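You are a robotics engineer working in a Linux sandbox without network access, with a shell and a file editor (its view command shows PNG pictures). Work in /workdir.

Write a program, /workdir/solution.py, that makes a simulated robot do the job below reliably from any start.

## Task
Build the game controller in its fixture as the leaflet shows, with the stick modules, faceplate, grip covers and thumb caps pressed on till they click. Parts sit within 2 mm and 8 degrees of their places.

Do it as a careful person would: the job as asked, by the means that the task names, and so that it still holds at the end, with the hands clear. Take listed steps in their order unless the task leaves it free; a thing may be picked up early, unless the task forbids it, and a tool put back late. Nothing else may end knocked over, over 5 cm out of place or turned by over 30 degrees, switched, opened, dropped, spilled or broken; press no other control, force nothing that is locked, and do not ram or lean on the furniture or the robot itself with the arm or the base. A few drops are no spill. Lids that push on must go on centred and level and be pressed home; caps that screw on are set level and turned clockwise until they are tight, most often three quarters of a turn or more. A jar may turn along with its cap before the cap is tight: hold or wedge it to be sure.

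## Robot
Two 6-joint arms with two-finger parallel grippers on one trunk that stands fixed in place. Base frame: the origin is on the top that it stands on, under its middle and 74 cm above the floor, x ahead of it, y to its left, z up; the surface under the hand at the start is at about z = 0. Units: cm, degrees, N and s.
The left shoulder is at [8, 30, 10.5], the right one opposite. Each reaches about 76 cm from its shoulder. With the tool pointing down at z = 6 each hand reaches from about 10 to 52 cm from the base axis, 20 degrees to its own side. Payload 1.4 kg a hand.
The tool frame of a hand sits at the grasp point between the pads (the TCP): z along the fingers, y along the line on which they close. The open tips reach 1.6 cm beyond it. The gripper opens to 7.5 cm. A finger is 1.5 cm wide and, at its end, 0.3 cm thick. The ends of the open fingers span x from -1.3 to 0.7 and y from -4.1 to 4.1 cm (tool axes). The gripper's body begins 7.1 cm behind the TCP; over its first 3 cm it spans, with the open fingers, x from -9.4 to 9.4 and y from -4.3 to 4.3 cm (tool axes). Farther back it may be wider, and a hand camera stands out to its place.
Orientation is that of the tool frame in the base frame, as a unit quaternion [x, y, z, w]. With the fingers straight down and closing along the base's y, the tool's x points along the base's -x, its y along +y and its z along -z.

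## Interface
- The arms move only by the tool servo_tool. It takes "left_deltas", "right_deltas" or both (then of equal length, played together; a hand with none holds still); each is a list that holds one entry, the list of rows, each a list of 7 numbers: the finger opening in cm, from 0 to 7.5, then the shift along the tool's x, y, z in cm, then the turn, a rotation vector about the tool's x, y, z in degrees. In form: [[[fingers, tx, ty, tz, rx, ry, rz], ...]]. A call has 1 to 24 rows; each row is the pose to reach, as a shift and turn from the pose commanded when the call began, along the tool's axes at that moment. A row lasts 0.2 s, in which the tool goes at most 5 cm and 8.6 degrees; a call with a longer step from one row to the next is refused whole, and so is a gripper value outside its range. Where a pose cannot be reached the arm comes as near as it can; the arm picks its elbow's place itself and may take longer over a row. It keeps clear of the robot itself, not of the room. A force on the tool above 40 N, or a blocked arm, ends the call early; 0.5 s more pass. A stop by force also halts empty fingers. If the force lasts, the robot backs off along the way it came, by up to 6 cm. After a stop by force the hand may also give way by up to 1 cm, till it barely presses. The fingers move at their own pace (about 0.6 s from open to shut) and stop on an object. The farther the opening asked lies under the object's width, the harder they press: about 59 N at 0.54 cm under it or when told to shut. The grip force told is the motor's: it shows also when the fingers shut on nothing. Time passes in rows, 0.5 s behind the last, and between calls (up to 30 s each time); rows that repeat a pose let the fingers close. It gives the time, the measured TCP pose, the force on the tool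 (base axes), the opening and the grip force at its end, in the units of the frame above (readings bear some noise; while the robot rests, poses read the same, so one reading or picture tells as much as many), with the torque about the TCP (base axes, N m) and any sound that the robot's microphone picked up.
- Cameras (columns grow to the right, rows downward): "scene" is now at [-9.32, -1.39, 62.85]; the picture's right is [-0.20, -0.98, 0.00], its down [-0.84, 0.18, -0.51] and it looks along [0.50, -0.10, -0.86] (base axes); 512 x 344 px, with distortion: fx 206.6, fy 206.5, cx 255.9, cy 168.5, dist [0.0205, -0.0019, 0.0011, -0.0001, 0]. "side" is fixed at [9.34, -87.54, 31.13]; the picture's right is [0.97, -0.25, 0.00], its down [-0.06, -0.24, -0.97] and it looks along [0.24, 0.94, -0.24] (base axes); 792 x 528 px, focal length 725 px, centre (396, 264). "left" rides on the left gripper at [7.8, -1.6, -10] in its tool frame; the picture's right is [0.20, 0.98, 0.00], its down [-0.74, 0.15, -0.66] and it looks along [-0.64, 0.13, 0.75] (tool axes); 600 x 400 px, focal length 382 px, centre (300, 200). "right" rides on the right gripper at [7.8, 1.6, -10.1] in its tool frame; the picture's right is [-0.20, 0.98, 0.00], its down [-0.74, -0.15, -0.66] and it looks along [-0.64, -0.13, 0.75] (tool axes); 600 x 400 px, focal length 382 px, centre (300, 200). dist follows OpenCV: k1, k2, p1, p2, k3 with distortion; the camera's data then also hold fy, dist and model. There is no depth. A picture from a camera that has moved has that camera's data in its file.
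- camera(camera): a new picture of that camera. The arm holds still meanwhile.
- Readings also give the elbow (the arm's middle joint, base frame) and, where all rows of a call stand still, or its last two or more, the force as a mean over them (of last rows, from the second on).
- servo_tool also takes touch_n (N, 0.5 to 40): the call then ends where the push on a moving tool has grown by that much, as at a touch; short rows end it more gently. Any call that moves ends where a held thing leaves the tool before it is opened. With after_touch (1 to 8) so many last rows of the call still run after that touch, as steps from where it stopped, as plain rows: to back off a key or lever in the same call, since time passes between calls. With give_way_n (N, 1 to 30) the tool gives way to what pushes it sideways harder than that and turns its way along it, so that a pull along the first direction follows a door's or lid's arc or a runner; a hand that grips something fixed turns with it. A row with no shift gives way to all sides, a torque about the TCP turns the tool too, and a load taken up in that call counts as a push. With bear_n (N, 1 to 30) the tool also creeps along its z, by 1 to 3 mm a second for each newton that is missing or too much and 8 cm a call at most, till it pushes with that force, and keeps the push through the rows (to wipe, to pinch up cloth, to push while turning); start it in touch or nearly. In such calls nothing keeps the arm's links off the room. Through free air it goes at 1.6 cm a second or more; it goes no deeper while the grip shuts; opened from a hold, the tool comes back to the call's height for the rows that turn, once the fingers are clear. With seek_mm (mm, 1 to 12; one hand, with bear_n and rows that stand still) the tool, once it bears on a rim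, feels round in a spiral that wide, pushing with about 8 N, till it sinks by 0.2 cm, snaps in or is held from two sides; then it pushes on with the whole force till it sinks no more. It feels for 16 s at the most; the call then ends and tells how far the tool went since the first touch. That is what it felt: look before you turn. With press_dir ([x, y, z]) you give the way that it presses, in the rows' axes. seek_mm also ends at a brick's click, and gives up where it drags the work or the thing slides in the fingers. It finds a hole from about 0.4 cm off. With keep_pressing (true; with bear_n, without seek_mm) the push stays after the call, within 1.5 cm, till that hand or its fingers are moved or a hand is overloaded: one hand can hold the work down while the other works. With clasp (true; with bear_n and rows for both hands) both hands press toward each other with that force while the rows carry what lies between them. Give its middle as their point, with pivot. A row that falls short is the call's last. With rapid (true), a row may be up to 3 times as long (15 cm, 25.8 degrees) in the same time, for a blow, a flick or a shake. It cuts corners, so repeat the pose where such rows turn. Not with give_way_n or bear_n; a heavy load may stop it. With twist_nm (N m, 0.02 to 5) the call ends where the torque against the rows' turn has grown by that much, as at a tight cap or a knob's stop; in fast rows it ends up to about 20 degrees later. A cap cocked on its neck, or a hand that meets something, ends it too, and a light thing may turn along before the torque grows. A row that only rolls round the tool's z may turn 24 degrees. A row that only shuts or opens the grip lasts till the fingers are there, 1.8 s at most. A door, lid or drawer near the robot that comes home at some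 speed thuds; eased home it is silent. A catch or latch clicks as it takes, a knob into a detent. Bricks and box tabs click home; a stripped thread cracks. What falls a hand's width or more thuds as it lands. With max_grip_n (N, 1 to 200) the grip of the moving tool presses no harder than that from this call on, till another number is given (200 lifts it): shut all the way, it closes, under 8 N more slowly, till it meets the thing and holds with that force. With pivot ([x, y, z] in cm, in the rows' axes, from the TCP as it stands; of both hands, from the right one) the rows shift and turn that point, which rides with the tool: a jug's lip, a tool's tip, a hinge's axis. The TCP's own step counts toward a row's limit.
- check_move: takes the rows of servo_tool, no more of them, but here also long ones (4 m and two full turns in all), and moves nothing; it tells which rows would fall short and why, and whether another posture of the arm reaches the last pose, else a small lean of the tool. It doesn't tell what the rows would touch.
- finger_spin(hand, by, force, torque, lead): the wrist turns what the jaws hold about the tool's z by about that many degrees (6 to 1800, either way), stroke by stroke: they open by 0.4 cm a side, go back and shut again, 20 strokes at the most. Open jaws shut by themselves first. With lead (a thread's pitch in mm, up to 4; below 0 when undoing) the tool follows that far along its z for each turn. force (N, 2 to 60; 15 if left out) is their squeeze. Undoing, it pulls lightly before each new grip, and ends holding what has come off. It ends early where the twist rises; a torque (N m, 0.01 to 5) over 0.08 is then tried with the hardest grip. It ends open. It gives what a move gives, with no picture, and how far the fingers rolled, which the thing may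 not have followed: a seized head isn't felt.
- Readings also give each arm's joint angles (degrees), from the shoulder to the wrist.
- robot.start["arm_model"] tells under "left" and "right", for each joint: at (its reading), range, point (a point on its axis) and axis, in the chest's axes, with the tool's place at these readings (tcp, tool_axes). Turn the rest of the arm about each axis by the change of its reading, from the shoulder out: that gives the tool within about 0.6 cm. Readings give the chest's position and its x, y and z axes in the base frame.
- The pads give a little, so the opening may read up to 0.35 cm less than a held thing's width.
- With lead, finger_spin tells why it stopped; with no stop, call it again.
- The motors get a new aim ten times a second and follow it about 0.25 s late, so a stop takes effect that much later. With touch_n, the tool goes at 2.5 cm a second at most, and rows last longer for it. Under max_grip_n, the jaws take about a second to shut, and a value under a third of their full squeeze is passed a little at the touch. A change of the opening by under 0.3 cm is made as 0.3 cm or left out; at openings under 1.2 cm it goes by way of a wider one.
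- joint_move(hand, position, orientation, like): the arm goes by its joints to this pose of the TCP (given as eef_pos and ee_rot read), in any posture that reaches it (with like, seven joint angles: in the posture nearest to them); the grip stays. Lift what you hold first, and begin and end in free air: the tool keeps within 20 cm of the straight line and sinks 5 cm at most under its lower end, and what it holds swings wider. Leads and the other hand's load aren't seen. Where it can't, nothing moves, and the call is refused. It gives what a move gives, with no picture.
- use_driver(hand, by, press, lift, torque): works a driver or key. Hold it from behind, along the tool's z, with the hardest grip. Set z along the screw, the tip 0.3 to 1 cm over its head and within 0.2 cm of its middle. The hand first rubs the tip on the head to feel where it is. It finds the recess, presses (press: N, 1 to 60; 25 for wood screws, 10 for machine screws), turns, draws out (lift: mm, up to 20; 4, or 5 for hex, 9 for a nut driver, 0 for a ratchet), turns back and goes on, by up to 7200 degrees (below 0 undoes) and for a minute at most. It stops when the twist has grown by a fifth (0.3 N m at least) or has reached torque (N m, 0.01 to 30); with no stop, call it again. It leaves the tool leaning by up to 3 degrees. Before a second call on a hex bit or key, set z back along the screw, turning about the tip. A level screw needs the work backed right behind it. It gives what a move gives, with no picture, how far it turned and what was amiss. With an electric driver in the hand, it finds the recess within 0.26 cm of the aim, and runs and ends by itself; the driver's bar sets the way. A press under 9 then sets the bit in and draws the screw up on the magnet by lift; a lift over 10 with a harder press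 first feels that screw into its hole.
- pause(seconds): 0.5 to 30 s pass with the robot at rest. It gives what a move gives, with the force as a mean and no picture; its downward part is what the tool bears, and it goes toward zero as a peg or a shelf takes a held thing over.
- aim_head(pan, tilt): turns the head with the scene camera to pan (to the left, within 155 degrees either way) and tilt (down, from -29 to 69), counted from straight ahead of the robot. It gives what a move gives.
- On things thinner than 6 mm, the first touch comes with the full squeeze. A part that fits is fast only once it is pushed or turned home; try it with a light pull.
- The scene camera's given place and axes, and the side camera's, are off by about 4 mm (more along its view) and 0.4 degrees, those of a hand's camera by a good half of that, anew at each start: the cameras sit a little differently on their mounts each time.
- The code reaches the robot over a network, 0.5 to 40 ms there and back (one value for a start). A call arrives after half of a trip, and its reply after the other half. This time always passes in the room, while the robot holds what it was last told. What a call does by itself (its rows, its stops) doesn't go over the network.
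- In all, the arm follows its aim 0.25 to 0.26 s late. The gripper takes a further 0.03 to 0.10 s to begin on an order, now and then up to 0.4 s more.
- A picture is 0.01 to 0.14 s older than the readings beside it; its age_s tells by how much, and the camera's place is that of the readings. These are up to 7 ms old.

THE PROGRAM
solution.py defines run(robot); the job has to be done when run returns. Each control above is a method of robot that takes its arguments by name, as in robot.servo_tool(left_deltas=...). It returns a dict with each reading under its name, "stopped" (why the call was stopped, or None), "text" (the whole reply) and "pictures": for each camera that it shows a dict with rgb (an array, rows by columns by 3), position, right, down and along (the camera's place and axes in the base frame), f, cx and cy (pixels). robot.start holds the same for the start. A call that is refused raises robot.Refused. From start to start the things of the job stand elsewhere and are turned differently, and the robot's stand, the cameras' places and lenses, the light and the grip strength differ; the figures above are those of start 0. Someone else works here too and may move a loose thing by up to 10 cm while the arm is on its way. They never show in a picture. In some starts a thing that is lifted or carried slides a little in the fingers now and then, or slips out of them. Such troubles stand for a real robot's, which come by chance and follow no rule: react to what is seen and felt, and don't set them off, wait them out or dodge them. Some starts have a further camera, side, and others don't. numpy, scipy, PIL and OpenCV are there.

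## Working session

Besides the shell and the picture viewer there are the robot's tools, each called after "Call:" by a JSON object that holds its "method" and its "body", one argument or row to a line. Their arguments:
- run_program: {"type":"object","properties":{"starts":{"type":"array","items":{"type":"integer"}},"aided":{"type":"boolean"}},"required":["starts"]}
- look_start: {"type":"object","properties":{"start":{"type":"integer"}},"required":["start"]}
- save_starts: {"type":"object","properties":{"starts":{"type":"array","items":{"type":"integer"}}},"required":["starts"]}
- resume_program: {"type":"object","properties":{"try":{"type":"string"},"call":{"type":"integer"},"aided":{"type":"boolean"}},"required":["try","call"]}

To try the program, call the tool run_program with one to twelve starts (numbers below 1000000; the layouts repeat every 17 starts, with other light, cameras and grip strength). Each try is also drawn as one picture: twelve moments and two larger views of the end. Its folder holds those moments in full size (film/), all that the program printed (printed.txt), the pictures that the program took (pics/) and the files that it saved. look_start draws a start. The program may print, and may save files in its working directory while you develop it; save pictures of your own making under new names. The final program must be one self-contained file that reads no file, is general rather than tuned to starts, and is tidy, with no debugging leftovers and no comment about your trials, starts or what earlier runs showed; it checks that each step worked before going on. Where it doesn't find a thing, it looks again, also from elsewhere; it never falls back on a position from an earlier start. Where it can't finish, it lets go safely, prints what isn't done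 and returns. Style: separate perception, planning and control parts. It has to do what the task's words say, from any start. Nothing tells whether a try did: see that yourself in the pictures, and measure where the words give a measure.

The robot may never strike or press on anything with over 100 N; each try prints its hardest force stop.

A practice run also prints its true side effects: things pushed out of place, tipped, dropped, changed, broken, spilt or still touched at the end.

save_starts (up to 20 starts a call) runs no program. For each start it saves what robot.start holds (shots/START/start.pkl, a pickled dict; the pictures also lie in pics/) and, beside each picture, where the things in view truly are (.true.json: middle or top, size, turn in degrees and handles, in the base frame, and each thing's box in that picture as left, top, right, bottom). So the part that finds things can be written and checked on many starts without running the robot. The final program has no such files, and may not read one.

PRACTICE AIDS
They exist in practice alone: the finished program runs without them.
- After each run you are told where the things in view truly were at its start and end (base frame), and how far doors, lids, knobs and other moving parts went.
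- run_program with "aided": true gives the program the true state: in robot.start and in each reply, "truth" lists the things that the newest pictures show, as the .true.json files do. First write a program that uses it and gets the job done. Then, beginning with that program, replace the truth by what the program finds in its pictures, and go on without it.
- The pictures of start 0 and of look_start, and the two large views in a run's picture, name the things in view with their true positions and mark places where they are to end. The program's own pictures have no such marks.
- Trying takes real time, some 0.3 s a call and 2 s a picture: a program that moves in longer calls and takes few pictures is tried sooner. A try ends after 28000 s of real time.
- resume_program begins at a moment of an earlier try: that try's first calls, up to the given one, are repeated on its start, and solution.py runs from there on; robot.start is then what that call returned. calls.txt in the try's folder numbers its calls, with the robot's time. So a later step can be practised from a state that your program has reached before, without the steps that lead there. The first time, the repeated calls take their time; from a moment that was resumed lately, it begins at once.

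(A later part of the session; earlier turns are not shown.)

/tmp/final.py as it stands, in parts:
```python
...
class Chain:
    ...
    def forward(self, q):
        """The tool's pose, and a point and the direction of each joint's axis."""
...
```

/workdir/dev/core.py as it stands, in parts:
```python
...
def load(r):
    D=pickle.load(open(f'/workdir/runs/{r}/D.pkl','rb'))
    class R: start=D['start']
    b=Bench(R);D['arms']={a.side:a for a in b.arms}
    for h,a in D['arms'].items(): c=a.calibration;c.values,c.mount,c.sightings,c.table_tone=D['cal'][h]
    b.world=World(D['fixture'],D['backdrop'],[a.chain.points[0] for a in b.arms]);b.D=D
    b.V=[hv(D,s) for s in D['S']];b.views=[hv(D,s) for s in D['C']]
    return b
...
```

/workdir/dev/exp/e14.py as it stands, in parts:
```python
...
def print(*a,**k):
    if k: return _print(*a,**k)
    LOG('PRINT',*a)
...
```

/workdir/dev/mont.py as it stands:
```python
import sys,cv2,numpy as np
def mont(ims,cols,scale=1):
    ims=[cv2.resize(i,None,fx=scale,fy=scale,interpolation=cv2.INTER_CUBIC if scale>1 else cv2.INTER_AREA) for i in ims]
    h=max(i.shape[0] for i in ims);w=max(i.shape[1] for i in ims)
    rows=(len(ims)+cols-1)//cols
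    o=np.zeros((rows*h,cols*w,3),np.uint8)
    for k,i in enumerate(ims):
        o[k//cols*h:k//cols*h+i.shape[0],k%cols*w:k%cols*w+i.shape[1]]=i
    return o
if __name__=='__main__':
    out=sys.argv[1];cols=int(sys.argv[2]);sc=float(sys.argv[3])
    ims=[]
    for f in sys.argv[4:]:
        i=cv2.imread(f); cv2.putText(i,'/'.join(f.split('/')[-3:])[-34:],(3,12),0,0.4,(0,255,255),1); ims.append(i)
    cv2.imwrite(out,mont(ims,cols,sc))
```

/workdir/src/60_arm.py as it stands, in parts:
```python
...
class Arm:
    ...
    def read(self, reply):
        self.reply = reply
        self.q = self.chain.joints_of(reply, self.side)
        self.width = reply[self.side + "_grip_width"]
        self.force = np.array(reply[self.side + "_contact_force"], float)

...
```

Call:
{"method": "run_program", "body": {
  "starts": [36,42,52,56]
}}

```text
start 36: the program ran to its end; ended at 1387 s after 1262 calls; force stops 0; side effects: none; picture: runs/025_start36/film.png
truly, at the start (base frame, cm): battery pack middle [13.1, 6.0, 0.5], turned 175.0 degrees; main circuit board middle [41.6, 7.2, 1.8], turned -90.0 degrees; rumble motor middle [19.3, 8.5, 0.7], turned -59.0 degrees; shoulder button middle [17.0, -20.3, 0.8], turned 124.0 degrees; rumble motor middle [41.0, 20.2, 0.7], turned -75.0 degrees; shoulder button middle [48.3, -1.7, 0.8], turned -51.0 degrees; yellow face button middle [43.2, -15.1, 0.9], turned -99.0 degrees; red face button middle [26.2, -47.5, 1.3], turned 12.0 degrees; blue face button middle [15.3, -41.9, 0.9], turned 74.0 degrees; green face button middle [31.2, -42.7, 1.3], turned 89.0 degrees; direction pad middle [46.7, -9.3, 1.0], turned -107.0 degrees; centre button middle [15.9, -51.2, 0.8], turned 99.0 degrees; white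 faceplate middle [40.9, -39.2, 1.5], turned -90.0 degrees; orange stick module middle [62.1, -1.1, 1.1], turned 152.0 degrees; orange thumb cap middle [20.8, -8.0, 0.9], turned -170.0 degrees; left grip cover middle [26.4, -0.2, 1.4], turned 37.0 degrees
truly, at the end (base frame, cm): battery pack middle [32.7, -16.0, 2.0], turned 90.0 degrees; main circuit board middle [32.9, -16.0, 3.0], turned -90.0 degrees; rumble motor middle [28.7, -22.5, 2.9], turned -90.0 degrees; rumble motor middle [28.7, -9.5, 2.9], turned -90.0 degrees; yellow face button middle [34.6, -21.3, 4.4], turned -48.0 degrees; red face button middle [26.2, -47.5, 1.3], turned 12.0 degrees; blue face button middle [32.3, -21.3, 5.2], turned 165.0 degrees; green face button middle [33.4, -20.1, 4.4], turned 101.0 degrees; direction pad middle [46.7, -9.3, 1.0], turned -107.0 degrees; centre button middle [15.9, -51.2, 0.8], turned 99.0 degrees; white faceplate middle [33.2, -16.0, 3.8], turned -90.0 degrees; orange stick module middle [32.1, -14.0, 3.8], turned -90.0 degrees; orange thumb cap middle [20.8, -8.0, 0.9], turned -170.0 degrees; left grip cover middle [28.4, -9.8, 3.7], turned -90.0 degrees; purple stick module middle [32.1, -18.2, 3.8], turned -90.0 degrees; purple thumb cap middle [26.4, -33.6, 1.3], turned 113.0 degrees
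13 the blue face button was not found
707

start 42: the program ran to its end; ended at 1463 s after 1579 calls; force stops 0; side effects: none; picture: runs/025_start42/film.png
truly, at the start (base frame, cm): battery pack middle [36.2, 15.2, 0.5], turned 178.0 degrees; main circuit board middle [36.6, 32.2, 1.8], turned -90.0 degrees; rumble motor middle [42.5, 16.6, 0.7], turned -51.0 degrees; shoulder button middle [31.1, 20.9, 0.8], turned 110.0 degrees; rumble motor middle [10.2, 15.8, 0.7], turned 101.0 degrees; shoulder button middle [44.9, 23.8, 0.8], turned -5.0 degrees; yellow face button middle [38.6, 4.7, 0.9], turned -142.0 degrees; red face button middle [7.5, 1.4, 0.9], turned 96.0 degrees; blue face button middle [26.8, -19.9, 1.3], turned -176.0 degrees; green face button middle [16.1, -20.6, 0.9], turned 136.0 degrees; direction pad middle [19.4, -9.7, 1.4], turned 22.0 degrees; centre button middle [26.2, -3.4, 0.8], turned 16.0 degrees; white faceplate middle [35.9, -14.2, 1.5], turned -90.0 degrees; orange stick module middle [12.8, 26.1, 1.1], turned -9.0 degrees; orange thumb cap middle [12.9, -7.1, 0.9], turned 124.0 degrees; left grip cover middle [48.6, 37.2, 1.0], turned 73.0 degrees
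truly, at the end (base frame, cm): battery pack middle [27.7, 9.0, 2.0], turned 90.0 degrees; main circuit board middle [27.9, 9.0, 3.0], turned -90.0 degrees; rumble motor middle [23.6, 2.5, 2.9], turned -91.0 degrees; shoulder button middle [31.2, 5.0, 2.8], turned -90.0 degrees; rumble motor middle [23.8, 15.6, 2.9], turned -90.0 degrees; shoulder button middle [31.2, 13.0, 2.8], turned -90.0 degrees; yellow face button middle [29.6, 3.7, 4.4], turned -177.0 degrees; red face button middle [28.4, 2.5, 4.4], turned 142.0 degrees; blue face button middle [27.2, 3.7, 4.4], turned -56.0 degrees; green face button middle [28.4, 4.9, 4.4], turned -74.0 degrees; direction pad middle [28.4, 14.3, 4.5], turned -90.0 degrees; centre button middle [29.6, 9.0, 4.3], turned -90.0 degrees; white faceplate middle [28.2, 9.0, 3.8], turned -90.0 degrees; orange stick module middle [27.1, 11.0, 3.8], turned -90.0 degrees; orange thumb cap middle [27.1, 11.2, 5.1], turned 6.0 degrees; left grip cover middle [23.4, 15.3, 3.7], turned -91.0 degrees
done
789

start 52: the program ran to its end; ended at 1644 s after 2085 calls; force stops 0; side effects: none; picture: runs/025_start52/film.png
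truly, at the start (base frame, cm): battery pack middle [31.5, 25.4, 0.5], turned -9.0 degrees; main circuit board middle [41.6, 7.2, 1.8], turned -90.0 degrees; rumble motor middle [43.3, 24.6, 0.7], turned -119.0 degrees; shoulder button middle [29.4, -27.0, 0.8], turned 164.0 degrees; rumble motor middle [22.6, 20.6, 0.7], turned -63.0 degrees; shoulder button middle [18.2, -16.1, 0.8], turned -61.0 degrees; yellow face button middle [43.7, -20.2, 0.9], turned -153.0 degrees; red face button middle [19.1, -51.0, 0.9], turned -50.0 degrees; blue face button middle [39.2, -9.9, 0.9], turned -2.0 degrees; green face button middle [20.1, -34.9, 0.9], turned -14.0 degrees; direction pad middle [42.8, -13.9, 1.0], turned -152.0 degrees; centre button middle [52.6, -40.7, 0.8], turned 52.0 degrees; white faceplate middle [40.9, -39.2, 1.5], turned -90.0 degrees; orange stick module middle [33.7, 15.3, 1.5], turned 81.0 degrees; orange thumb cap middle [48.2, -39.8, 0.9], turned -54.0 degrees; left grip cover middle [18.1, 13.1, 1.0], turned -125.0 degrees
truly, at the end (base frame, cm): battery pack middle [32.6, -16.0, 2.0], turned -90.0 degrees; main circuit board middle [32.9, -16.0, 3.0], turned -90.0 degrees; rumble motor middle [28.7, -22.5, 2.9], turned -90.0 degrees; shoulder button middle [36.2, -12.0, 2.8], turned -90.0 degrees; rumble motor middle [28.7, -9.5, 2.9], turned -90.0 degrees; yellow face button middle [34.6, -21.3, 4.4], turned 158.0 degrees; red face button middle [33.4, -22.5, 4.4], turned -156.0 degrees; blue face button middle [32.2, -21.3, 4.4], turned 17.0 degrees; green face button middle [33.4, -20.1, 4.4], turned 149.0 degrees; direction pad middle [33.3, -10.7, 4.5], turned -90.0 degrees; centre button middle [34.6, -16.0, 4.3], turned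 -90.0 degrees; white faceplate middle [33.2, -16.0, 3.8], turned -90.0 degrees; orange stick module middle [32.1, -14.0, 3.8], turned -90.0 degrees; orange thumb cap middle [32.1, -13.9, 5.0], turned 98.0 degrees; left grip cover middle [28.4, -9.8, 3.7], turned -90.0 degrees; purple stick module middle [32.1, -18.2, 3.8], turned -91.0 degrees
done
880

start 56: the program ran to its end; ended at 1507 s after 1381 calls; force stops 0; side effects: none; picture: runs/025_start56/film.png
truly, at the start (base frame, cm): battery pack middle [49.4, -25.3, 0.5], turned 113.0 degrees; main circuit board middle [44.8, 6.1, 1.8], turned -92.0 degrees; rumble motor middle [37.6, 18.5, 0.7], turned -53.0 degrees; shoulder button middle [34.9, 11.6, 1.2], turned 33.0 degrees; rumble motor middle [20.5, -3.4, 0.7], turned -122.0 degrees; shoulder button middle [17.8, -33.5, 0.8], turned -23.0 degrees; yellow face button middle [42.5, -18.0, 0.9], turned -119.0 degrees; red face button middle [37.8, -49.9, 1.3], turned -11.0 degrees; blue face button middle [50.7, -45.6, 1.3], turned -109.0 degrees; green face button middle [45.8, -37.0, 1.3], turned 159.0 degrees; direction pad middle [20.9, -41.0, 1.0], turned -149.0 degrees; centre button middle [50.3, -18.9, 0.8], turned 131.0 degrees; white faceplate middle [16.5, -16.3, 1.1], turned 65.0 degrees; orange stick module middle [15.4, 1.1, 1.1], turned -41.0 degrees; orange thumb cap middle [39.1, -40.6, 1.3], turned 91.0 degrees; left grip cover middle [16.8, 13.4, 1.0], turned 172.0 degrees
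truly, at the end (base frame, cm): battery pack middle [32.7, -16.0, 2.0], turned 90.0 degrees; main circuit board middle [32.9, -16.1, 3.0], turned -90.0 degrees; rumble motor middle [28.7, -9.5, 2.9], turned -90.0 degrees; shoulder button middle [36.2, -12.0, 2.8], turned -90.0 degrees; rumble motor middle [28.7, -22.5, 2.9], turned -90.0 degrees; shoulder button middle [36.2, -20.0, 2.8], turned -90.0 degrees; yellow face button middle [34.6, -21.4, 4.4], turned 11.0 degrees; red face button middle [33.4, -22.6, 4.4], turned -115.0 degrees; blue face button middle [32.2, -21.4, 4.4], turned -139.0 degrees; green face button middle [33.4, -20.2, 4.4], turned 110.0 degrees; direction pad middle [33.4, -10.8, 4.5], turned 180.0 degrees; centre button middle [34.5, -16.1, 4.3], turned -90.0 degrees; white faceplate middle [33.2, -16.0, 3.8], turned -90.0 degrees; orange stick module middle [32.1, -14.1, 3.8], turned -90.0 degrees; orange thumb cap middle [32.1, -14.0, 5.0], turned 133.0 degrees; left grip cover middle [28.4, -9.8, 3.7], turned -89.0 degrees
done
773
```

```bash
cd /workdir/runs; for r in 025_start36 025_start42 025_start52 025_start56; do echo "## $r"; grep -E "TROUBLE|SEARCHED|missing|SLID|would miss|>>" $r/log.txt | grep -v "snap" | cut -c1-170 | head -24; done; sed -n '/===== 13/,$p' 025_start36/log.txt | grep -v -E "trim|track" | cut -c1-170 | head -40
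```

```text
## 025_start36
22   >> left hand would fall short: row 17, 18, 19, 20, 21, 22, 23, 24 (row 17: joint 4 at its end (1 is at the shoulder); short by 0.8 cm and 300.0 degrees; another post
22 would miss [17, 18, 19, 20, 21, 22, 23, 24]
22 TROUBLE the left arm has no free way
23   >> left hand would fall short: row 17 (row 17: joint 4 at its end (1 is at the shoulder); short by 1.0 cm and 342.0 degrees; another posture of the arm reaches the l
23 would miss [17]
24   >> left hand would fall short: row 17 (row 17: joint 4 at its end (1 is at the shoulder); short by 1.0 cm and 342.0 degrees; another posture of the arm reaches the l
24 would miss [17]
25   >> left hand would fall short: row 17 (row 17: joint 4 at its end (1 is at the shoulder); short by 1.0 cm and 342.0 degrees; another posture of the arm reaches the l
25 would miss [17]
26   >> left hand would fall short: row 17 (row 17: joint 4 at its end (1 is at the shoulder); short by 1.0 cm and 342.0 degrees; another posture of the arm reaches the l
26 would miss [17]
27   >> left hand would fall short: row 17 (row 17: joint 4 at its end (1 is at the shoulder); short by 1.0 cm and 342.0 degrees; another posture of the arm reaches the l
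27 would miss [17]
27 TROUBLE the left arm has no free way
34   >> left hand would fall short: row 20, 21, 22, 23, 24 (row 20: joint 6 at its end (1 is at the shoulder); short by 0.3 cm and 152.0 degrees; another posture of the a
34 would miss [20, 21, 22, 23, 24]
34 TROUBLE the left arm has no free way
44   >> left hand would fall short: row 17 (row 17: joint 4 at its end (1 is at the shoulder); short by 0.9 cm and 339.0 degrees; another posture of the arm reaches the l
44 would miss [17]
45   >> left hand would fall short: row 16, 17, 18, 19, 20, 21, 22, 23, 24 (row 16: joint 4 at its end (1 is at the shoulder); short by 1.3 cm and 337.0 degrees; another 
45 would miss [16, 17, 18, 19, 20, 21, 22, 23, 24]
45 TROUBLE the left arm has no free way
46   >> left hand would fall short: row 18 (row 18: joint 4 at its end (1 is at the shoulder); short by 1.2 cm and 337.0 degrees; another posture of the arm reaches the l
46 would miss [18]
## 025_start42
25   >> left hand would fall short: row 15, 16, 17, 18, 19, 20, 21, 22, 23, 24 (row 15: joint 6 at its end (1 is at the shoulder); short by 0.5 cm and 145.0 degrees; anot
25 would miss [15, 16, 17, 18, 19, 20, 21, 22, 23, 24]
25 TROUBLE the left arm has no free way
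26   >> left hand would fall short: row 14, 15, 16, 17, 18, 19, 20, 21, 22, 23, 24 (row 14: joint 6 at its end (1 is at the shoulder); short by 0.8 cm and 163.0 degrees; 
26 would miss [14, 15, 16, 17, 18, 19, 20, 21, 22, 23, 24]
26 TROUBLE the left arm has no free way
30   >> left hand would fall short: row 17, 18, 19, 20, 21, 22, 23, 24 (row 17: joint 6 at its end (1 is at the shoulder); short by 0.3 cm and 136.0 degrees; another post
30 would miss [17, 18, 19, 20, 21, 22, 23, 24]
30 TROUBLE the left arm has no free way
49   >> left hand would fall short: row 16, 17, 18, 19, 20, 21, 22, 23, 24 (row 16: joint 6 at its end (1 is at the shoulder); short by 0.7 cm and 151.0 degrees; another 
49 would miss [16, 17, 18, 19, 20, 21, 22, 23, 24]
49 TROUBLE the left arm has no free way
50   >> left hand would fall short: row 15, 16, 17, 18, 19, 20, 21, 22, 23, 24 (row 15: joint 6 at its end (1 is at the shoulder); short by 0.7 cm and 144.0 degrees; anot
50 would miss [15, 16, 17, 18, 19, 20, 21, 22, 23, 24]
50 TROUBLE the left arm has no free way
59   >> right hand would fall short: row 18, 19, 20, 21, 22, 23, 24 (row 18: joint 4 at its end (1 is at the shoulder); short by 0.8 cm and 272.0 degrees; another posture
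59 would miss [18, 19, 20, 21, 22, 23, 24]
59 TROUBLE the right arm has no free way
60   >> right hand would fall short: row 20 (row 20: joint 4 at its end (1 is at the shoulder); short by 1.0 cm and 349.0 degrees; another posture of the arm reaches the 
60 would miss [20]
61   >> right hand would fall short: row 21 (row 21: joint 4 at its end (1 is at the shoulder); short by 0.9 cm and 349.0 degrees; another posture of the arm reaches the 
61 would miss [21]
62   >> right hand would fall short: row 21 (row 21: joint 4 at its end (1 is at the shoulder); short by 0.9 cm and 349.0 degrees; another posture of the arm reaches the 
62 would miss [21]
## 025_start52
22   >> left hand would fall short: row 17, 18, 19, 20, 21, 22, 23, 24 (row 17: joint 4 at its end (1 is at the shoulder); short by 0.7 cm and 304.0 degrees; another post
22 would miss [17, 18, 19, 20, 21, 22, 23, 24]
22 TROUBLE the left arm has no free way
23   >> left hand would fall short: row 17 (row 17: joint 4 at its end (1 is at the shoulder); short by 1.1 cm and 343.0 degrees; another posture of the arm reaches the l
23 would miss [17]
24   >> left hand would fall short: row 17 (row 17: joint 4 at its end (1 is at the shoulder); short by 1.1 cm and 343.0 degrees; another posture of the arm reaches the l
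24 would miss [17]
25   >> left hand would fall short: row 17 (row 17: joint 4 at its end (1 is at the shoulder); short by 1.1 cm and 343.0 degrees; another posture of the arm reaches the l
25 would miss [17]
26   >> left hand would fall short: row 17 (row 17: joint 4 at its end (1 is at the shoulder); short by 1.1 cm and 343.0 degrees; another posture of the arm reaches the l
26 would miss [17]
27   >> left hand would fall short: row 17 (row 17: joint 4 at its end (1 is at the shoulder); short by 1.1 cm and 343.0 degrees; another posture of the arm reaches the l
27 would miss [17]
27 TROUBLE the left arm has no free way
34   >> left hand would fall short: row 19, 20, 21, 22, 23, 24 (row 19: joint 6 at its end (1 is at the shoulder); short by 0.2 cm and 157.0 degrees; another posture of t
34 would miss [19, 20, 21, 22, 23, 24]
34 TROUBLE the left arm has no free way
41   >> left hand would fall short: row 17 (row 17: joint 4 at its end (1 is at the shoulder); short by 1.2 cm and 330.0 degrees; another posture of the arm reaches the l
41 would miss [17]
42   >> left hand would fall short: row 16 (row 16: joint 4 at its end (1 is at the shoulder); short by 1.0 cm and 333.0 degrees; another posture of the arm reaches the l
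42 would miss [16]
43   >> left hand would fall short: row 15 (row 15: joint 4 at its end (1 is at the shoulder); short by 1.1 cm and 341.0 degrees; another posture of the arm reaches the l
43 would miss [15]
44   >> left hand would fall short: row 15 (row 15: joint 4 at its end (1 is at the shoulder); short by 1.1 cm and 341.0 degrees; another posture of the arm reaches the l
## 025_start56
22   >> left hand would fall short: row 17, 18, 19, 20, 21, 22, 23, 24 (row 17: joint 4 at its end (1 is at the shoulder); short by 0.7 cm and 303.0 degrees; another post
22 would miss [17, 18, 19, 20, 21, 22, 23, 24]
22 TROUBLE the left arm has no free way
23   >> left hand would fall short: row 19, 20, 21, 22, 23, 24 (row 19: joint 4 at its end (1 is at the shoulder); short by 0.5 cm and 320.0 degrees; another posture of t
23 would miss [19, 20, 21, 22, 23, 24]
23 TROUBLE the left arm has no free way
24   >> left hand would fall short: row 17 (row 17: joint 4 at its end (1 is at the shoulder); short by 1.0 cm and 342.0 degrees; another posture of the arm reaches the l
24 would miss [17]
25   >> left hand would fall short: row 17 (row 17: joint 4 at its end (1 is at the shoulder); short by 1.0 cm and 342.0 degrees; another posture of the arm reaches the l
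25 would miss [17]
26   >> left hand would fall short: row 17 (row 17: joint 4 at its end (1 is at the shoulder); short by 1.0 cm and 342.0 degrees; another posture of the arm reaches the l
26 would miss [17]
27   >> left hand would fall short: row 17 (row 17: joint 4 at its end (1 is at the shoulder); short by 1.0 cm and 342.0 degrees; another posture of the arm reaches the l
27 would miss [17]
28   >> left hand would fall short: row 17 (row 17: joint 4 at its end (1 is at the shoulder); short by 1.0 cm and 342.0 degrees; another posture of the arm reaches the l
28 would miss [17]
28 TROUBLE the left arm has no free way
41   >> left hand would fall short: row 16, 17, 18, 19, 20, 21, 22, 23, 24 (row 16: joint 4 at its end (1 is at the shoulder); short by 1.6 cm and 320.0 degrees; another 
41 would miss [16, 17, 18, 19, 20, 21, 22, 23, 24]
41 TROUBLE the left arm has no free way
42   >> left hand would fall short: row 17, 18, 19, 20, 21, 22, 23, 24 (row 17: joint 4 at its end (1 is at the shoulder); short by 0.8 cm and 292.0 degrees; another post
42 would miss [17, 18, 19, 20, 21, 22, 23, 24]
42 TROUBLE the left arm has no free way
63   >> right hand would fall short: row 23, 24 (row 23: joint 6 at its end (1 is at the shoulder); short by 0.3 cm and 79.0 degrees; another posture of the arm reaches t
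1042 ===== 13 blue face button
1046   >> right hand would fall short: row 11, 12, 13, 14, 15, 16, 17, 18, 19, 20, 21, 22, 23, 24 (row 11: the arm would meet the robot's body; short by 0.1 cm and 3.0 de
1046 would miss [11, 12, 13, 14, 15, 16, 17, 18, 19, 20, 21, 22, 23, 24]
1046 TROUBLE the right arm has no free way
1049 inspect 0.82 [-0.06  0.08  0.02] 0.0
1049 MOVE right 1.5 [ 15.29 -41.73   0.84] pitch -10 w 1.07 gap 5.6 0 
1052 follow 0.72 [-0.03  0.01 -2.02 -0.03 -0.07 -0.06]
1055 follow 0.73 [ 0.01 -0.09  0.04 -0.59 -0.36 -0.81]
1061 grip 0.97 1.07 30.6
1062 hold 0.73 [ 0.03 -0.03  0.03 -0.1   0.15 -0.04]
1080 LOWERED [-0.    0.02  1.09  1.33 -0.05  1.59] 1.29
1084 CHECK 0.28 0.82 [ 0.   -0.01  0.28  0.71  0.09  0.02]
1090 inspect 0.34 [ 0.25 -0.28 -0.01] 81.2
1090 CHECK 0.29 0.85 [-0.    0.02 -0.34 -2.1  -0.52 -0.01]
1090 CHECK 0.19 0.62 [ 0.01 -0.02  0.07  1.33  0.57  0.08]
1097   >> right hand would fall short: row 15, 16, 17, 18, 19, 20, 21, 22, 23, 24 (row 15: joint 4 at its end (1 is at the shoulder); short by 0.3 cm and 236.0 degrees; a
1097 would miss [15, 16, 17, 18, 19, 20, 21, 22, 23, 24]
1097 TROUBLE the right arm has no free way
1097 SEARCHED 13 [array([ 32.24, -21.19,   5.35])] []
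1103 inspect 0.26 [0.88 0.16 0.2 ] 99.2
1103 CHECK 0.25 0.72 [-0.    0.    0.01 -0.32 -0.01 -0.05]
1103 CHECK 0.25 0.84 [ 0.   -0.    0.14 -0.01 -0.02 -0.07]
1134 SEARCHED 25 [array([ 32.16, -21.03,   4.76])] []
1140 inspect 0.33 [-0.35 -0.34 -0.36] 43.4
1140 CHECK 0.35 0.61 [-0.02  0.   -0.41 -0.15 -1.72 -0.05]
1140 CHECK 0.21 0.44 [ 0.01  0.01 -0.02 -0.63  0.64  0.08]
1152 TROUBLE the left arm has no free way
1157   >> the left forearm leant on something, up to 9 N
1179   >> right hand would fall short: row 18, 19, 20, 21, 22, 23, 24 (row 18: joint 6 at its end (1 is at the shoulder); short by 0.1 cm and 93.0 degrees; another postur
1179 would miss [18, 19, 20, 21, 22, 23, 24]
1179 TROUBLE the right arm has no free way
1192 SEARCHED None [array([ 32.33, -21.13,   4.97])] []
1198 inspect 0.44 [-0.04 -0.16  0.46] 80.8
1198 CHECK 0.32 0.85 [-0.   -0.01 -0.44  1.05 -0.    0.01]
1198 CHECK 0.19 0.9 [ 0.   -0.   -0.06  0.34  0.09 -0.01]
1254 SEARCHED None [array([ 32.18, -21.16,   4.72])] []
1260 inspect 0.45 [0.11 0.1  1.05] 156.4
1260 CHECK 0.43 0.74 [ 0.03 -0.03  0.18  1.73  1.84  0.01]
1260 CHECK 0.23 0.85 [ 0.   -0.01  0.08  0.4   0.12 -0.03]
1260 TROUBLE the blue face button was not found
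```

```bash
cd /workdir/runs; sed -n '/===== 17/,$p' 025_start42/log.txt | grep -v -E "trim|track" | cut -c1-170 | head -60; for r in 025_start52; do grep "=====" $r/log.txt | awk '{printf "%s:%s ",$3,$1}'; done
```

```text
1240 ===== 17 orange thumb cap
1246 inspect 0.93 [-0.02 -0.02  0.  ] 0.0
1246 MOVE left 0.0 [12.82 -7.35  1.12] pitch -10 w 1.77 gap 7.4 0 
1249 follow 0.89 [-0.13 -0.16 -1.85 -0.48  0.19 -0.18]
1252 follow 0.87 [-0.12 -0.13 -0.19 -0.1  -0.08 -0.41]
1255 grip 1.43 1.77 3.6
1256 hold 0.73 [-0.03  0.03  0.01 -0.   -0.2   0.02]
1285 LOWERED [ 0.    0.03 -0.04  1.04  1.21 -0.63] 0.7
1286   >> heard: snap
1287 ===== 18 purple thumb cap
1293 inspect 0.88 [-0.01  0.04  0.01] 0.0
1293 MOVE left 0.0 [11.67 -2.1   1.12] pitch -10 w 1.77 gap 4.6 0 
1294   >> left hand would fall short: row 18, 19, 20, 21, 22, 23, 24 (row 18: joint 6 at its end (1 is at the shoulder); short by 0.1 cm and 168.0 degrees; another postur
1294 would miss [18, 19, 20, 21, 22, 23, 24]
1294 TROUBLE the left arm has no free way
1294 MISHAP 
1294 PRINT Starting again on the purple thumb cap: the left arm has no free way
1297   >> left hand would fall short: row 17 (row 17: joint 4 at its end (1 is at the shoulder); short by 1.7 cm and 262.0 degrees; another posture of the arm reaches the
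1297 would miss [17]
1298   >> left hand would fall short: row 18 (row 18: joint 4 at its end (1 is at the shoulder); short by 1.6 cm and 268.0 degrees; another posture of the arm reaches the
1298 would miss [18]
1299   >> left hand would fall short: row 18 (row 18: joint 4 at its end (1 is at the shoulder); short by 1.6 cm and 268.0 degrees; another posture of the arm reaches the
1299 would miss [18]
1300   >> left hand would fall short: row 17 (row 17: joint 4 at its end (1 is at the shoulder); short by 1.7 cm and 262.0 degrees; another posture of the arm reaches the
1300 would miss [17]
1301   >> left hand would fall short: row 18 (row 18: joint 4 at its end (1 is at the shoulder); short by 1.6 cm and 271.0 degrees; another posture of the arm reaches the
1301 would miss [18]
1301 TROUBLE the left arm has no free way
1304   >> left hand would fall short: row 17 (row 17: joint 4 at its end (1 is at the shoulder); short by 1.8 cm and 270.0 degrees; another posture of the arm reaches the
1304 would miss [17]
1305   >> left hand would fall short: row 18 (row 18: joint 4 at its end (1 is at the shoulder); short by 1.7 cm and 271.0 degrees; another posture of the arm reaches the
1305 would miss [18]
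1306   >> left hand would fall short: row 18 (row 18: joint 4 at its end (1 is at the shoulder); short by 1.7 cm and 271.0 degrees; another posture of the arm reaches the
1306 would miss [18]
1307   >> left hand would fall short: row 17 (row 17: joint 4 at its end (1 is at the shoulder); short by 1.8 cm and 270.0 degrees; another posture of the arm reaches the
1307 would miss [17]
1308   >> left hand would fall short: row 17 (row 17: joint 4 at its end (1 is at the shoulder); short by 1.8 cm and 270.0 degrees; another posture of the arm reaches the
1308 would miss [17]
1308 TROUBLE the left arm has no free way
1311   >> left hand would fall short: row 17 (row 17: joint 4 at its end (1 is at the shoulder); short by 1.8 cm and 276.0 degrees; another posture of the arm reaches the
1311 would miss [17]
1312   >> left hand would fall short: row 17 (row 17: joint 4 at its end (1 is at the shoulder); short by 1.8 cm and 276.0 degrees; another posture of the arm reaches the
1312 would miss [17]
1313   >> left hand would fall short: row 17 (row 17: joint 4 at its end (1 is at the shoulder); short by 1.8 cm and 276.0 degrees; another posture of the arm reaches the
1313 would miss [17]
1314   >> left hand would fall short: row 17 (row 17: joint 4 at its end (1 is at the shoulder); short by 1.8 cm and 276.0 degrees; another posture of the arm reaches the
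1314 would miss [17]
1315   >> left hand would fall short: row 17 (row 17: joint 4 at its end (1 is at the shoulder); short by 1.8 cm and 276.0 degrees; another posture of the arm reaches the
1315 would miss [17]
1315 TROUBLE the left arm has no free way
1316   >> left hand out of reach, approached as far as the arm can: row 3 (row 3: joint 4 at its end (1 is at the shoulder); short by 1.0 cm and 0.0 degrees)
1317 TROUBLE the left arm can't be parked
1318   >> left hand would fall short: row 17 (row 17: joint 4 at its end (1 is at the shoulder); short by 1.8 cm and 279.0 degrees; another posture of the arm reaches the
1318 would miss [17]
1319   >> left hand would fall short: row 17 (row 17: joint 4 at its end (1 is at the shoulder); short by 1.8 cm and 279.0 degrees; another posture of the arm reaches the
1319 would miss [17]
1320   >> left hand would fall short: row 17 (row 17: joint 4 at its end (1 is at the shoulder); short by 1.8 cm and 279.0 degrees; another posture of the arm reaches the
1320 would miss [17]
1321   >> left hand would fall short: row 17 (row 17: joint 4 at its end (1 is at the shoulder); short by 1.8 cm and 279.0 degrees; another posture of the arm reaches the
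1321 would miss [17]
0:262 1:515 2:663 3:730 4:987 5:1040 6:1096 7:1165 8:1428 9:1492 10:1537 11:1587 12:1636 13:1680 14:1721 15:1778 16:1866 17:1921 18:2011 
```

```bash
cd /workdir/runs; for r in 025_start36 025_start42 025_start52 025_start56; do echo "## $r"; awk '/=====/{printf "\n%s ",$3} /MOVE/{printf "p%s ",$(NF-5)} /LOWERED/{sub(/^[0-9]+ LOWERED /,"");gsub(/ +/," ");printf "L%s ",$0} /CHECK/{sub(/^[0-9]+ CHECK /,"");split($0,a,"[");split(a[2],b," ");printf "C%s z%s ",a[1],b[3]} /snap/{printf "SNAP "} /SLID/{printf "SLID "} /PRINT/{printf "!! "} /SEARCHED/{printf "SRCH "} /PUSHED/{printf "push "}' $r/log.txt | cut -c1-200; done; cd 025_start36; python3 - <<'EOF'
import cv2,numpy as np,glob
fs=sorted(glob.glob('fit_108[0-9].jpg'))+['fit_1090.jpg'];print(fs)
cv2.imwrite('/workdir/dev/v/s.png',np.vstack([np.hstack([cv2.resize(cv2.imread(f),None,fx=.7,fy=.7) for f in fs[-3:-1]]),np.hstack([cv2.resize(cv2.imread(f),None,fx=.7,fy=.7) for f in [fs[-1],'fit_1103.jpg']])]))
EOF
```

```text
## 025_start36

0 p10 L[-0.02 0.03 0.09 0.85 -0.2 0.54] 0.43 C0.73 0.74  z0.04 
1 p0 L[-0.06 -0. 0.29 -0.15 1.83 0.16] 0.43 C0.74 0.72  z0.04 
2 p0 SLID SLID L[-0.05 -0.02 0.27 -0.18 0.82 -0.02] 0.48 C0.93 0.79  z0.05 
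3 p20 !! p20 L[-0.01 -0.04 0.13 -0.4 1.12 -0.69] 0.71 C0.76 0.82  z0.04 
4 SRCH SRCH p-10 p-10 L[-0.01 0. 0.53 -0.19 0.77 -0.12] 0.71 C0.61 0.96  z-0.04 
5 p20 L[-0.01 0.02 0.48 -0.16 0.98 0.02] 1.03 C0.85 0.84  z0.02 
6 p1.58 p-10 L[-0.03 -0.01 0.07 -0.32 0.75 -0.08] 0.3 SNAP 
7 p-20 L[ 0.04 0.01 0.1 1.15 -1.68 0.36] 0.3 SNAP 
8 p10 !! p0 L[-0.08 -0.05 0.11 -0.16 0.84 0.52] 0.45 SNAP 
9 p-10 !! p0 SLID SLID L[-0.02 0. 0.18 0.42 2.21 0.12] 0.45 SNAP 
10 p0 !! p-20 L[-0.03 -0.02 0.14 -0.35 0.66 0.28] 0.45 SNAP 
11 p-10 !! p10 SLID L[-0.02 -0.02 1.09 0.17 1.63 -0.29] 1.29 C0.85 0.77  z0. 
12 p-10 !! p10 SLID SLID L[-0.05 -0.04 0.61 2.9 2.42 -2.67] 1.29 C0.75 0.69  z0.06 
13 p-10 L[-0. 0.02 1.09 1.33 -0.05 1.59] 1.29 C0.28 0.82  z0.28 C0.29 0.85  z-0.34 C0.19 0.62  z0.07 SRCH C0.25 0.72  z0.01 C0.25 0.84  z0.14 SRCH C0.35 0.61  z-0.41 C0.21 0.44  z-0.02 SRCH C0.32 0.85
## 025_start42

0 p0 p0 p-20 p-20 L[-0.06 0.03 0.23 0.2 1.85 0.03] 0.43 C0.73 0.84  z0.07 
1 p10 SLID SLID L[0. 0.02 0.18 0.95 0.63 0.08] 0.43 C0.79 0.74  z-0. 
2 p3.0 p0 L[-0.05 0.04 0.14 0.55 0.96 -0.27] 0.48 C0.96 0.69  z-0.03 
3 p-10 L[-0.02 0.02 0.3 0.48 1.5 -0.06] 0.71 C0.66 0.97  z0.04 
4 pgap p-10 L[-0.04 -0.02 -0.15 1.12 1.2 0.39] 0.71 C0.47 0.87  z-0.05 C0.7 0.76  z-0.07 C0.57 0.89  z0.11 
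5 p0 L[-0.02 0.04 0.27 1.25 0.76 0.02] 1.03 C0.87 0.67  z0.02 
6 p1.58 p-10 p0.39 p-40 p0.39 p-10 L[-0.02 0.03 0.15 0.43 0.72 0.7 ] 0.3 SNAP 
7 p10 L[-0.02 0.01 0.14 0.66 1.23 0. ] 0.3 SNAP 
8 p0 L[-0.03 0.05 0.2 1.46 1.51 0.15] 0.45 SNAP 
9 p10 SLID SLID SLID L[-0.01 -0.02 0.15 1.65 0.51 -0.5 ] 0.45 SNAP 
10 p10 L[ 0.09 0.03 0.8 0.03 -0.45 -0.03] 0.45 L[ 0.01 0.02 0.11 -0.42 -0.47 0.16] 0.45 SNAP 
11 p-10 L[ 0.03 0.01 0.58 0.77 -1.85 1.26] 1.29 C0.88 0.88  z-0.01 
12 p-10 L[ 0.04 -0.02 0.67 0.32 -1.36 -0.12] 1.29 C0.78 0.88  z0.01 
13 p-10 L[ 0.04 -0.02 0.3 -0.15 -2.34 -0.15] 1.29 C0.87 0.81  z0.05 
14 p-30 !! p-10 L[ 0.02 0.02 0.48 1.3 -0.49 -1.91] 1.29 C0.87 0.9  z0.05 
15 SRCH p0 L[-0.03 -0.03 0.57 1.14 1.35 0.19] 1.25 C0.68 0.83  z-0.01 
16 p-9 L[ 0. 0.02 0.33 1.8 1.94 -0.52] 1.29 C0.81 0.26  z0.06 C0.72 0.89  z-0.02 C0.87 0.91  z0.05 
17 p-10 L[ 0. 0.03 -0.04 1.04 1.21 -0.63] 0.7 SNAP 
18 p-10 !! p-20 L[-0.02 0.04 0.04 0.09 1.47 0.43] 0.7 C0.79 0.98  z0.01 SNAP push 
## 025_start52

0 p0 L[ 0.03 0.16 0.26 0.65 -0.36 -0.59] 0.43 C0.74 0.76  z0.09 
1 SRCH p1.6 p0 L[-0.06 -0.01 0.12 -0.38 1.17 0.08] 0.43 C0.72 0.73  z-0.02 
2 p-10 SLID L[-0.02 -0.02 0.29 -1.5 -0.91 0.22] 0.48 C0.79 0.75  z0.09 
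3 p0 SLID L[ 0.01 -0.01 0.48 -0.78 0.49 -0.22] 0.71 C0.67 0.95  z0.05 
4 p-10 L[-0.01 0. 0.13 -0.56 1.07 0.25] 0.71 C0.71 0.98  z-0.06 
5 p20 L[-0.02 -0.04 0.57 -0.13 0.92 -0.01] 1.03 C0.84 0.84  z0.03 
6 p-10 L[ 0.03 0. 0.17 0.8 -0.16 0.05] 0.3 SNAP 
7 p0 L[ 0. 0.01 0.06 -1.23 1.26 -0.89] 0.3 SNAP 
8 p10 L[-0.12 0.11 0.19 1.01 0.14 0.42] 0.45 SNAP 
9 p-10 L[-0.02 -0. 0.17 -0.31 2.44 0.17] 0.45 SNAP 
10 p0 !! p-10 L[-0.05 -0.01 0.05 0.12 0.82 -0.31] 0.45 SNAP 
11 p-10 SLID L[-0.07 -0.01 0.53 1.08 1.86 2.02] 1.29 C0.88 0.8  z0.02 
12 p-10 L[ 0. -0.01 1.05 0.14 -0.79 -1.13] 1.29 C0.79 0.87  z-0.01 
13 p0 SLID SLID L[-0. 0.06 1.08 3.91 0.14 -0.61] 1.29 C0.79 0.84  z0.01 
14 p-8 SLID L[-0.06 0.06 0.29 1.18 3.31 0.74] 1.29 C0.92 0.83  z-0.02 
15 p-10 !! p0 SLID L[ 0.17 -0.02 0.65 -0.77 -5.78 -0.57] 1.25 C0.88 0.81  z-0.01 
16 p0 !! p0 L[-0.01 0.02 1.13 0.51 0.46 -0.19] 1.29 C0.75 0.84  z-0.05 
17 p-10 !! p10 L[ 0.02 -0.02 -0.03 1.4 0.67 0.5 ] 0.7 C0.81 0.97  z0. SNAP push 
18 p-10 !! p-10 !! p-30 SLID SLID SLID SLID L[-0.01 0.07 0.29 0.04 -0.61 -1.24] 0.7 C0.82 0.98  z0.06 SNAP push 
## 025_start56

0 p10 L[-0.07 0.03 0.13 0.77 0.78 0.28] 0.43 C0.74 0.73  z0.05 
1 p0 L[-0.13 -0.03 0.06 -0.59 2.07 -0.5 ] 0.43 C0.82 0.66  z-0.02 
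2 p20 L[-0.07 0.03 0.3 -0.66 1.13 0.33] 0.48 C0.93 0.77  z0.02 
3 p20 !! p1.33 p-10 L[ 0. 0. 0.56 -0.8 0.96 0.58] 0.71 C0.64 0.94  z-0.02 
4 SRCH p-10 L[-0.06 -0.02 0.45 0.01 0.89 1.05] 0.71 C0.79 0.88  z-0.06 
5 p20 L[ 0.03 0.03 0.39 -0.31 1.02 0.07] 1.03 C0.89 0.87  z-0. 
6 p-10 L[ 0.01 -0.02 0.04 -0.36 0.34 0.28] 0.3 SNAP 
7 p-10 L[-0.05 0. 0.13 -0.7 0.97 -0.2 ] 0.3 SNAP 
8 p0 L[-0.02 -0.03 0.18 -0.63 0.95 0.46] 0.45 SNAP 
9 p0 L[-0.02 0.01 0.24 -0.27 1.94 -0.34] 0.45 SNAP 
10 p-10 L[-0.05 -0.01 0.02 -0.36 0.97 -0.15] 0.45 SNAP 
11 p-10 !! p10 !! p-10 L[-0.04 -0.02 0.6 0.16 1.95 0.84] 1.29 C0.94 0.83  z0.07 
12 p-10 !! p10 SLID L[-0.05 -0.02 0.68 0.26 1.7 -3.33] 1.29 C0.75 0.67  z0.06 
13 p-10 L[ 0.02 0.02 0.81 1.66 -0.6 1.2 ] 1.29 C0.82 0.84  z0.1 
14 p-10 L[-0.06 -0. 0.73 -0.07 2.18 -0.95] 1.29 C0.89 0.81  z0.09 
15 p-10 !! p-30 !! p-10 !! p20 SLID L[ 0. -0.11 0.42 -0.53 -1.17 0.32] 1.25 C0.83 0.88  z-0.04 
16 p0 L[-0.06 -0. 0.13 1.84 0.91 0. ] 1.29 C0.77 0.72  z0.03 
17 p-10 L[-0.03 0.03 -0.04 1.98 -1.66 1.07] 0.7 C0.84 0.98  z0. SNAP push 
18 p-10 !! p10 L[-0.03 -0.01 0.09 -0.2 1.7 -2.01] 0.7 C0.72 0.81  z0.1 SNAP push 
['fit_1080.jpg', 'fit_1084.jpg', 'fit_1090.jpg']
```

View /workdir/dev/v/s.png

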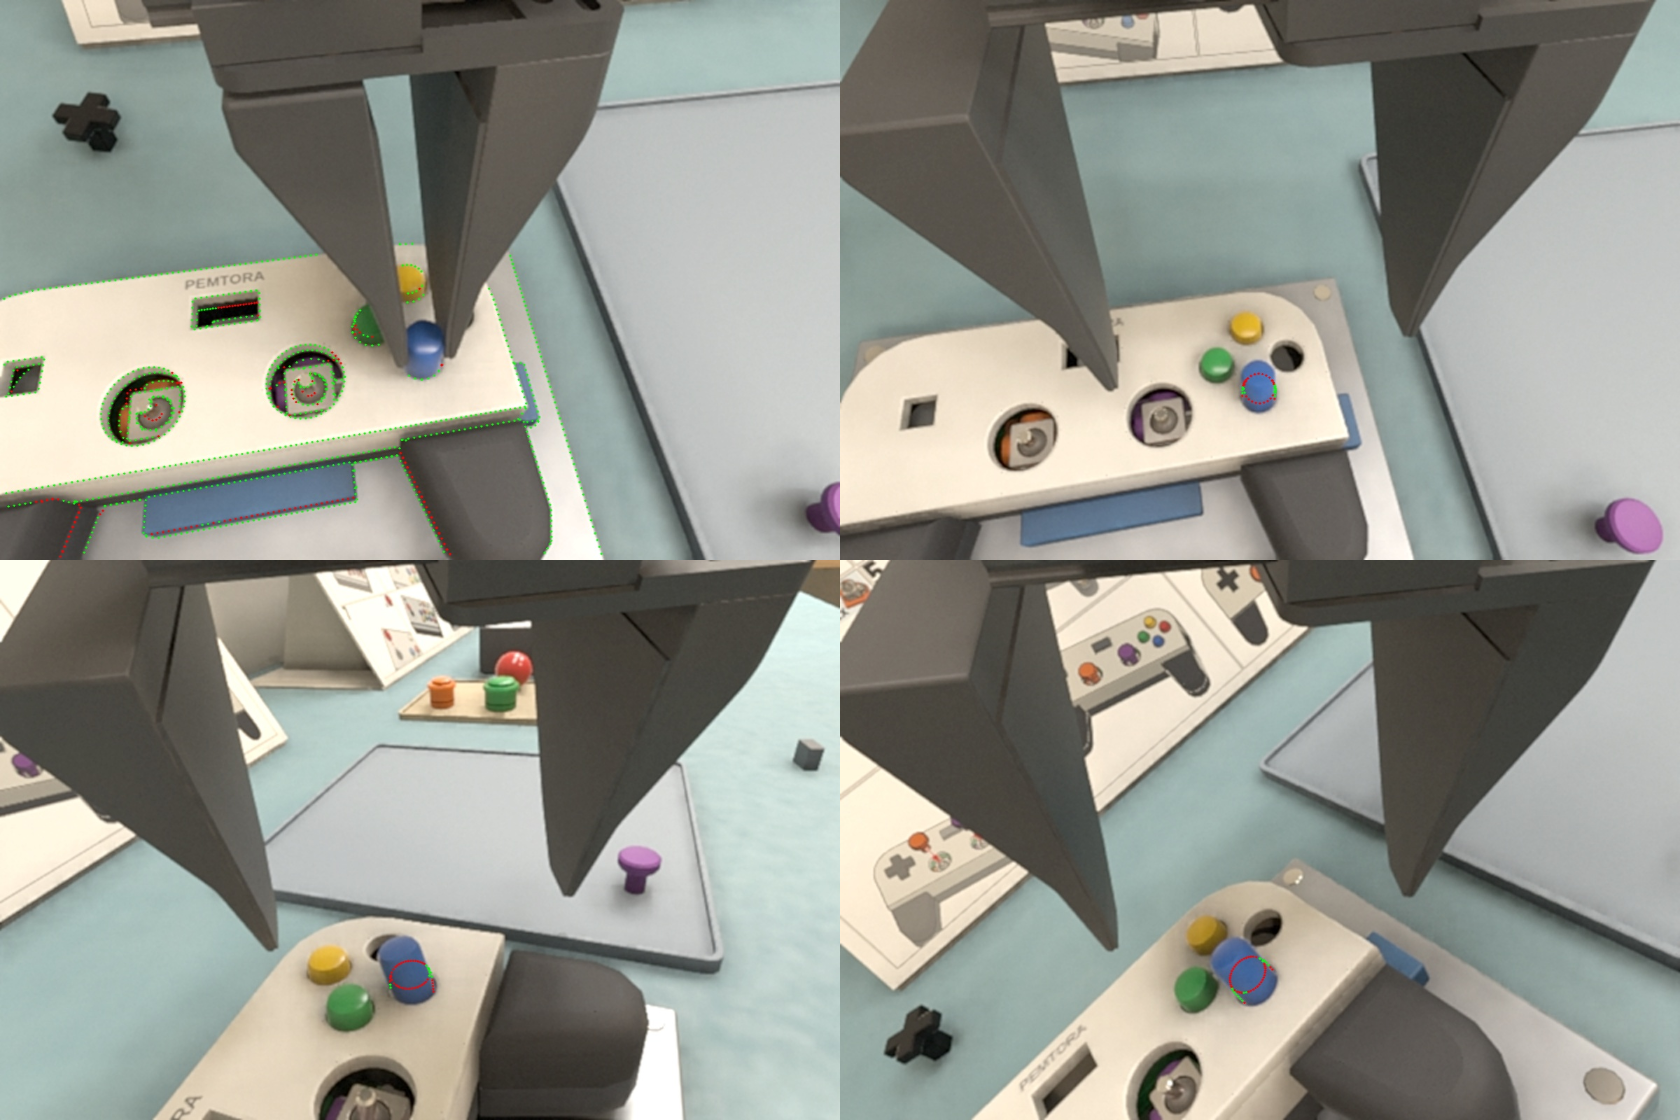

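```bash
cd /workdir/dev; cat > d1.py <<'EOF'
from core import *
for r in sys.argv[1:]:
    b=load(r);D=b.D;L=open(f'/workdir/runs/{r}/log.txt').read().split('\n');step=0
    for l in L:
        if '=====' in l: step=int(l.split()[2])
        if 'LOWERED' in l and 11<=step<=16:
            c=int(l.split()[0]);S=[s for s in D['sends'] if s['call']<c][::-1];o=[]
            for s in S:
                if s['kind']!='dip': break
                if s['n']==2:
                    ch=D['arms'][s['side']].chain;o.append('%.2f(%.1f/%.1f)'%((ch.forward(s['q0'])[0]-ch.forward(s['q1'])[0])[2,3],s['aims'][-1][1]-s['q0'][1],s['aims'][-1][1]-s['q1'][1]))
            print(step,l.split('LOWERED')[1][:22],*o[::-1])
EOF
python3 d1.py 025_start36 025_start42 025_start52 025_start56
```

```text
11  [-0.02 -0.02  1.09  0 0.51(2.1/1.1) 0.08(1.9/1.6)
12  [-0.05 -0.04  0.61  2 0.54(2.1/1.0) 0.36(2.0/0.9)
13  [-0.    0.02  1.09  1 0.54(2.2/1.1) 0.10(2.0/1.5)
11  [ 0.03  0.01  0.58  0 0.75(1.9/0.6) 0.32(1.7/1.1)
12  [ 0.04 -0.02  0.67  0 0.85(2.5/1.3) 0.27(2.5/1.8)
13  [ 0.04 -0.02  0.3  -0 0.72(2.1/1.1) 0.72(2.1/1.1)
14  [ 0.02  0.02  0.48  1 0.46(1.9/1.1) 0.70(1.9/0.7)
15  [-0.03 -0.03  0.57  1 0.60(2.0/0.9) 0.44(2.0/1.3)
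16  [ 0.    0.02  0.33  1 0.47(2.2/1.1) 0.48(2.2/1.2) 0.40(2.0/1.2)
11  [-0.07 -0.01  0.53  1 0.60(2.1/0.9) 0.50(1.8/0.7)
12  [ 0.   -0.01  1.05  0 0.58(2.1/0.9) 0.08(1.9/1.5)
13  [-0.    0.06  1.08  3 0.54(2.2/0.9) 0.07(2.0/1.8)
14  [-0.06  0.06  0.29  1 0.63(2.2/0.7) 0.57(1.8/0.6)
15  [ 0.17 -0.02  0.65 -0 0.45(2.0/1.2) 0.45(2.0/1.2) 0.12(1.7/1.5)
16  [-0.01  0.02  1.13  0 0.48(2.0/1.1) 0.06(2.0/1.9)
11  [-0.04 -0.02  0.6   0 0.50(2.2/1.2) 0.40(2.2/1.4)
12  [-0.05 -0.02  0.68  0 0.42(2.3/1.4) 0.52(2.3/1.2)
13  [ 0.02  0.02  0.81  1 0.41(2.3/1.4) 0.06(2.3/2.1)
14  [-0.06 -0.    0.73 -0 0.48(2.2/1.2) 0.35(1.9/1.1)
15  [ 0.   -0.11  0.42 -0 0.52(2.1/1.0) 0.68(2.1/0.7)
16  [-0.06 -0.    0.13  1 0.50(2.2/1.3) 0.36(2.2/1.6) 0.40(2.2/1.5) 0.35(2.2/1.5)
```

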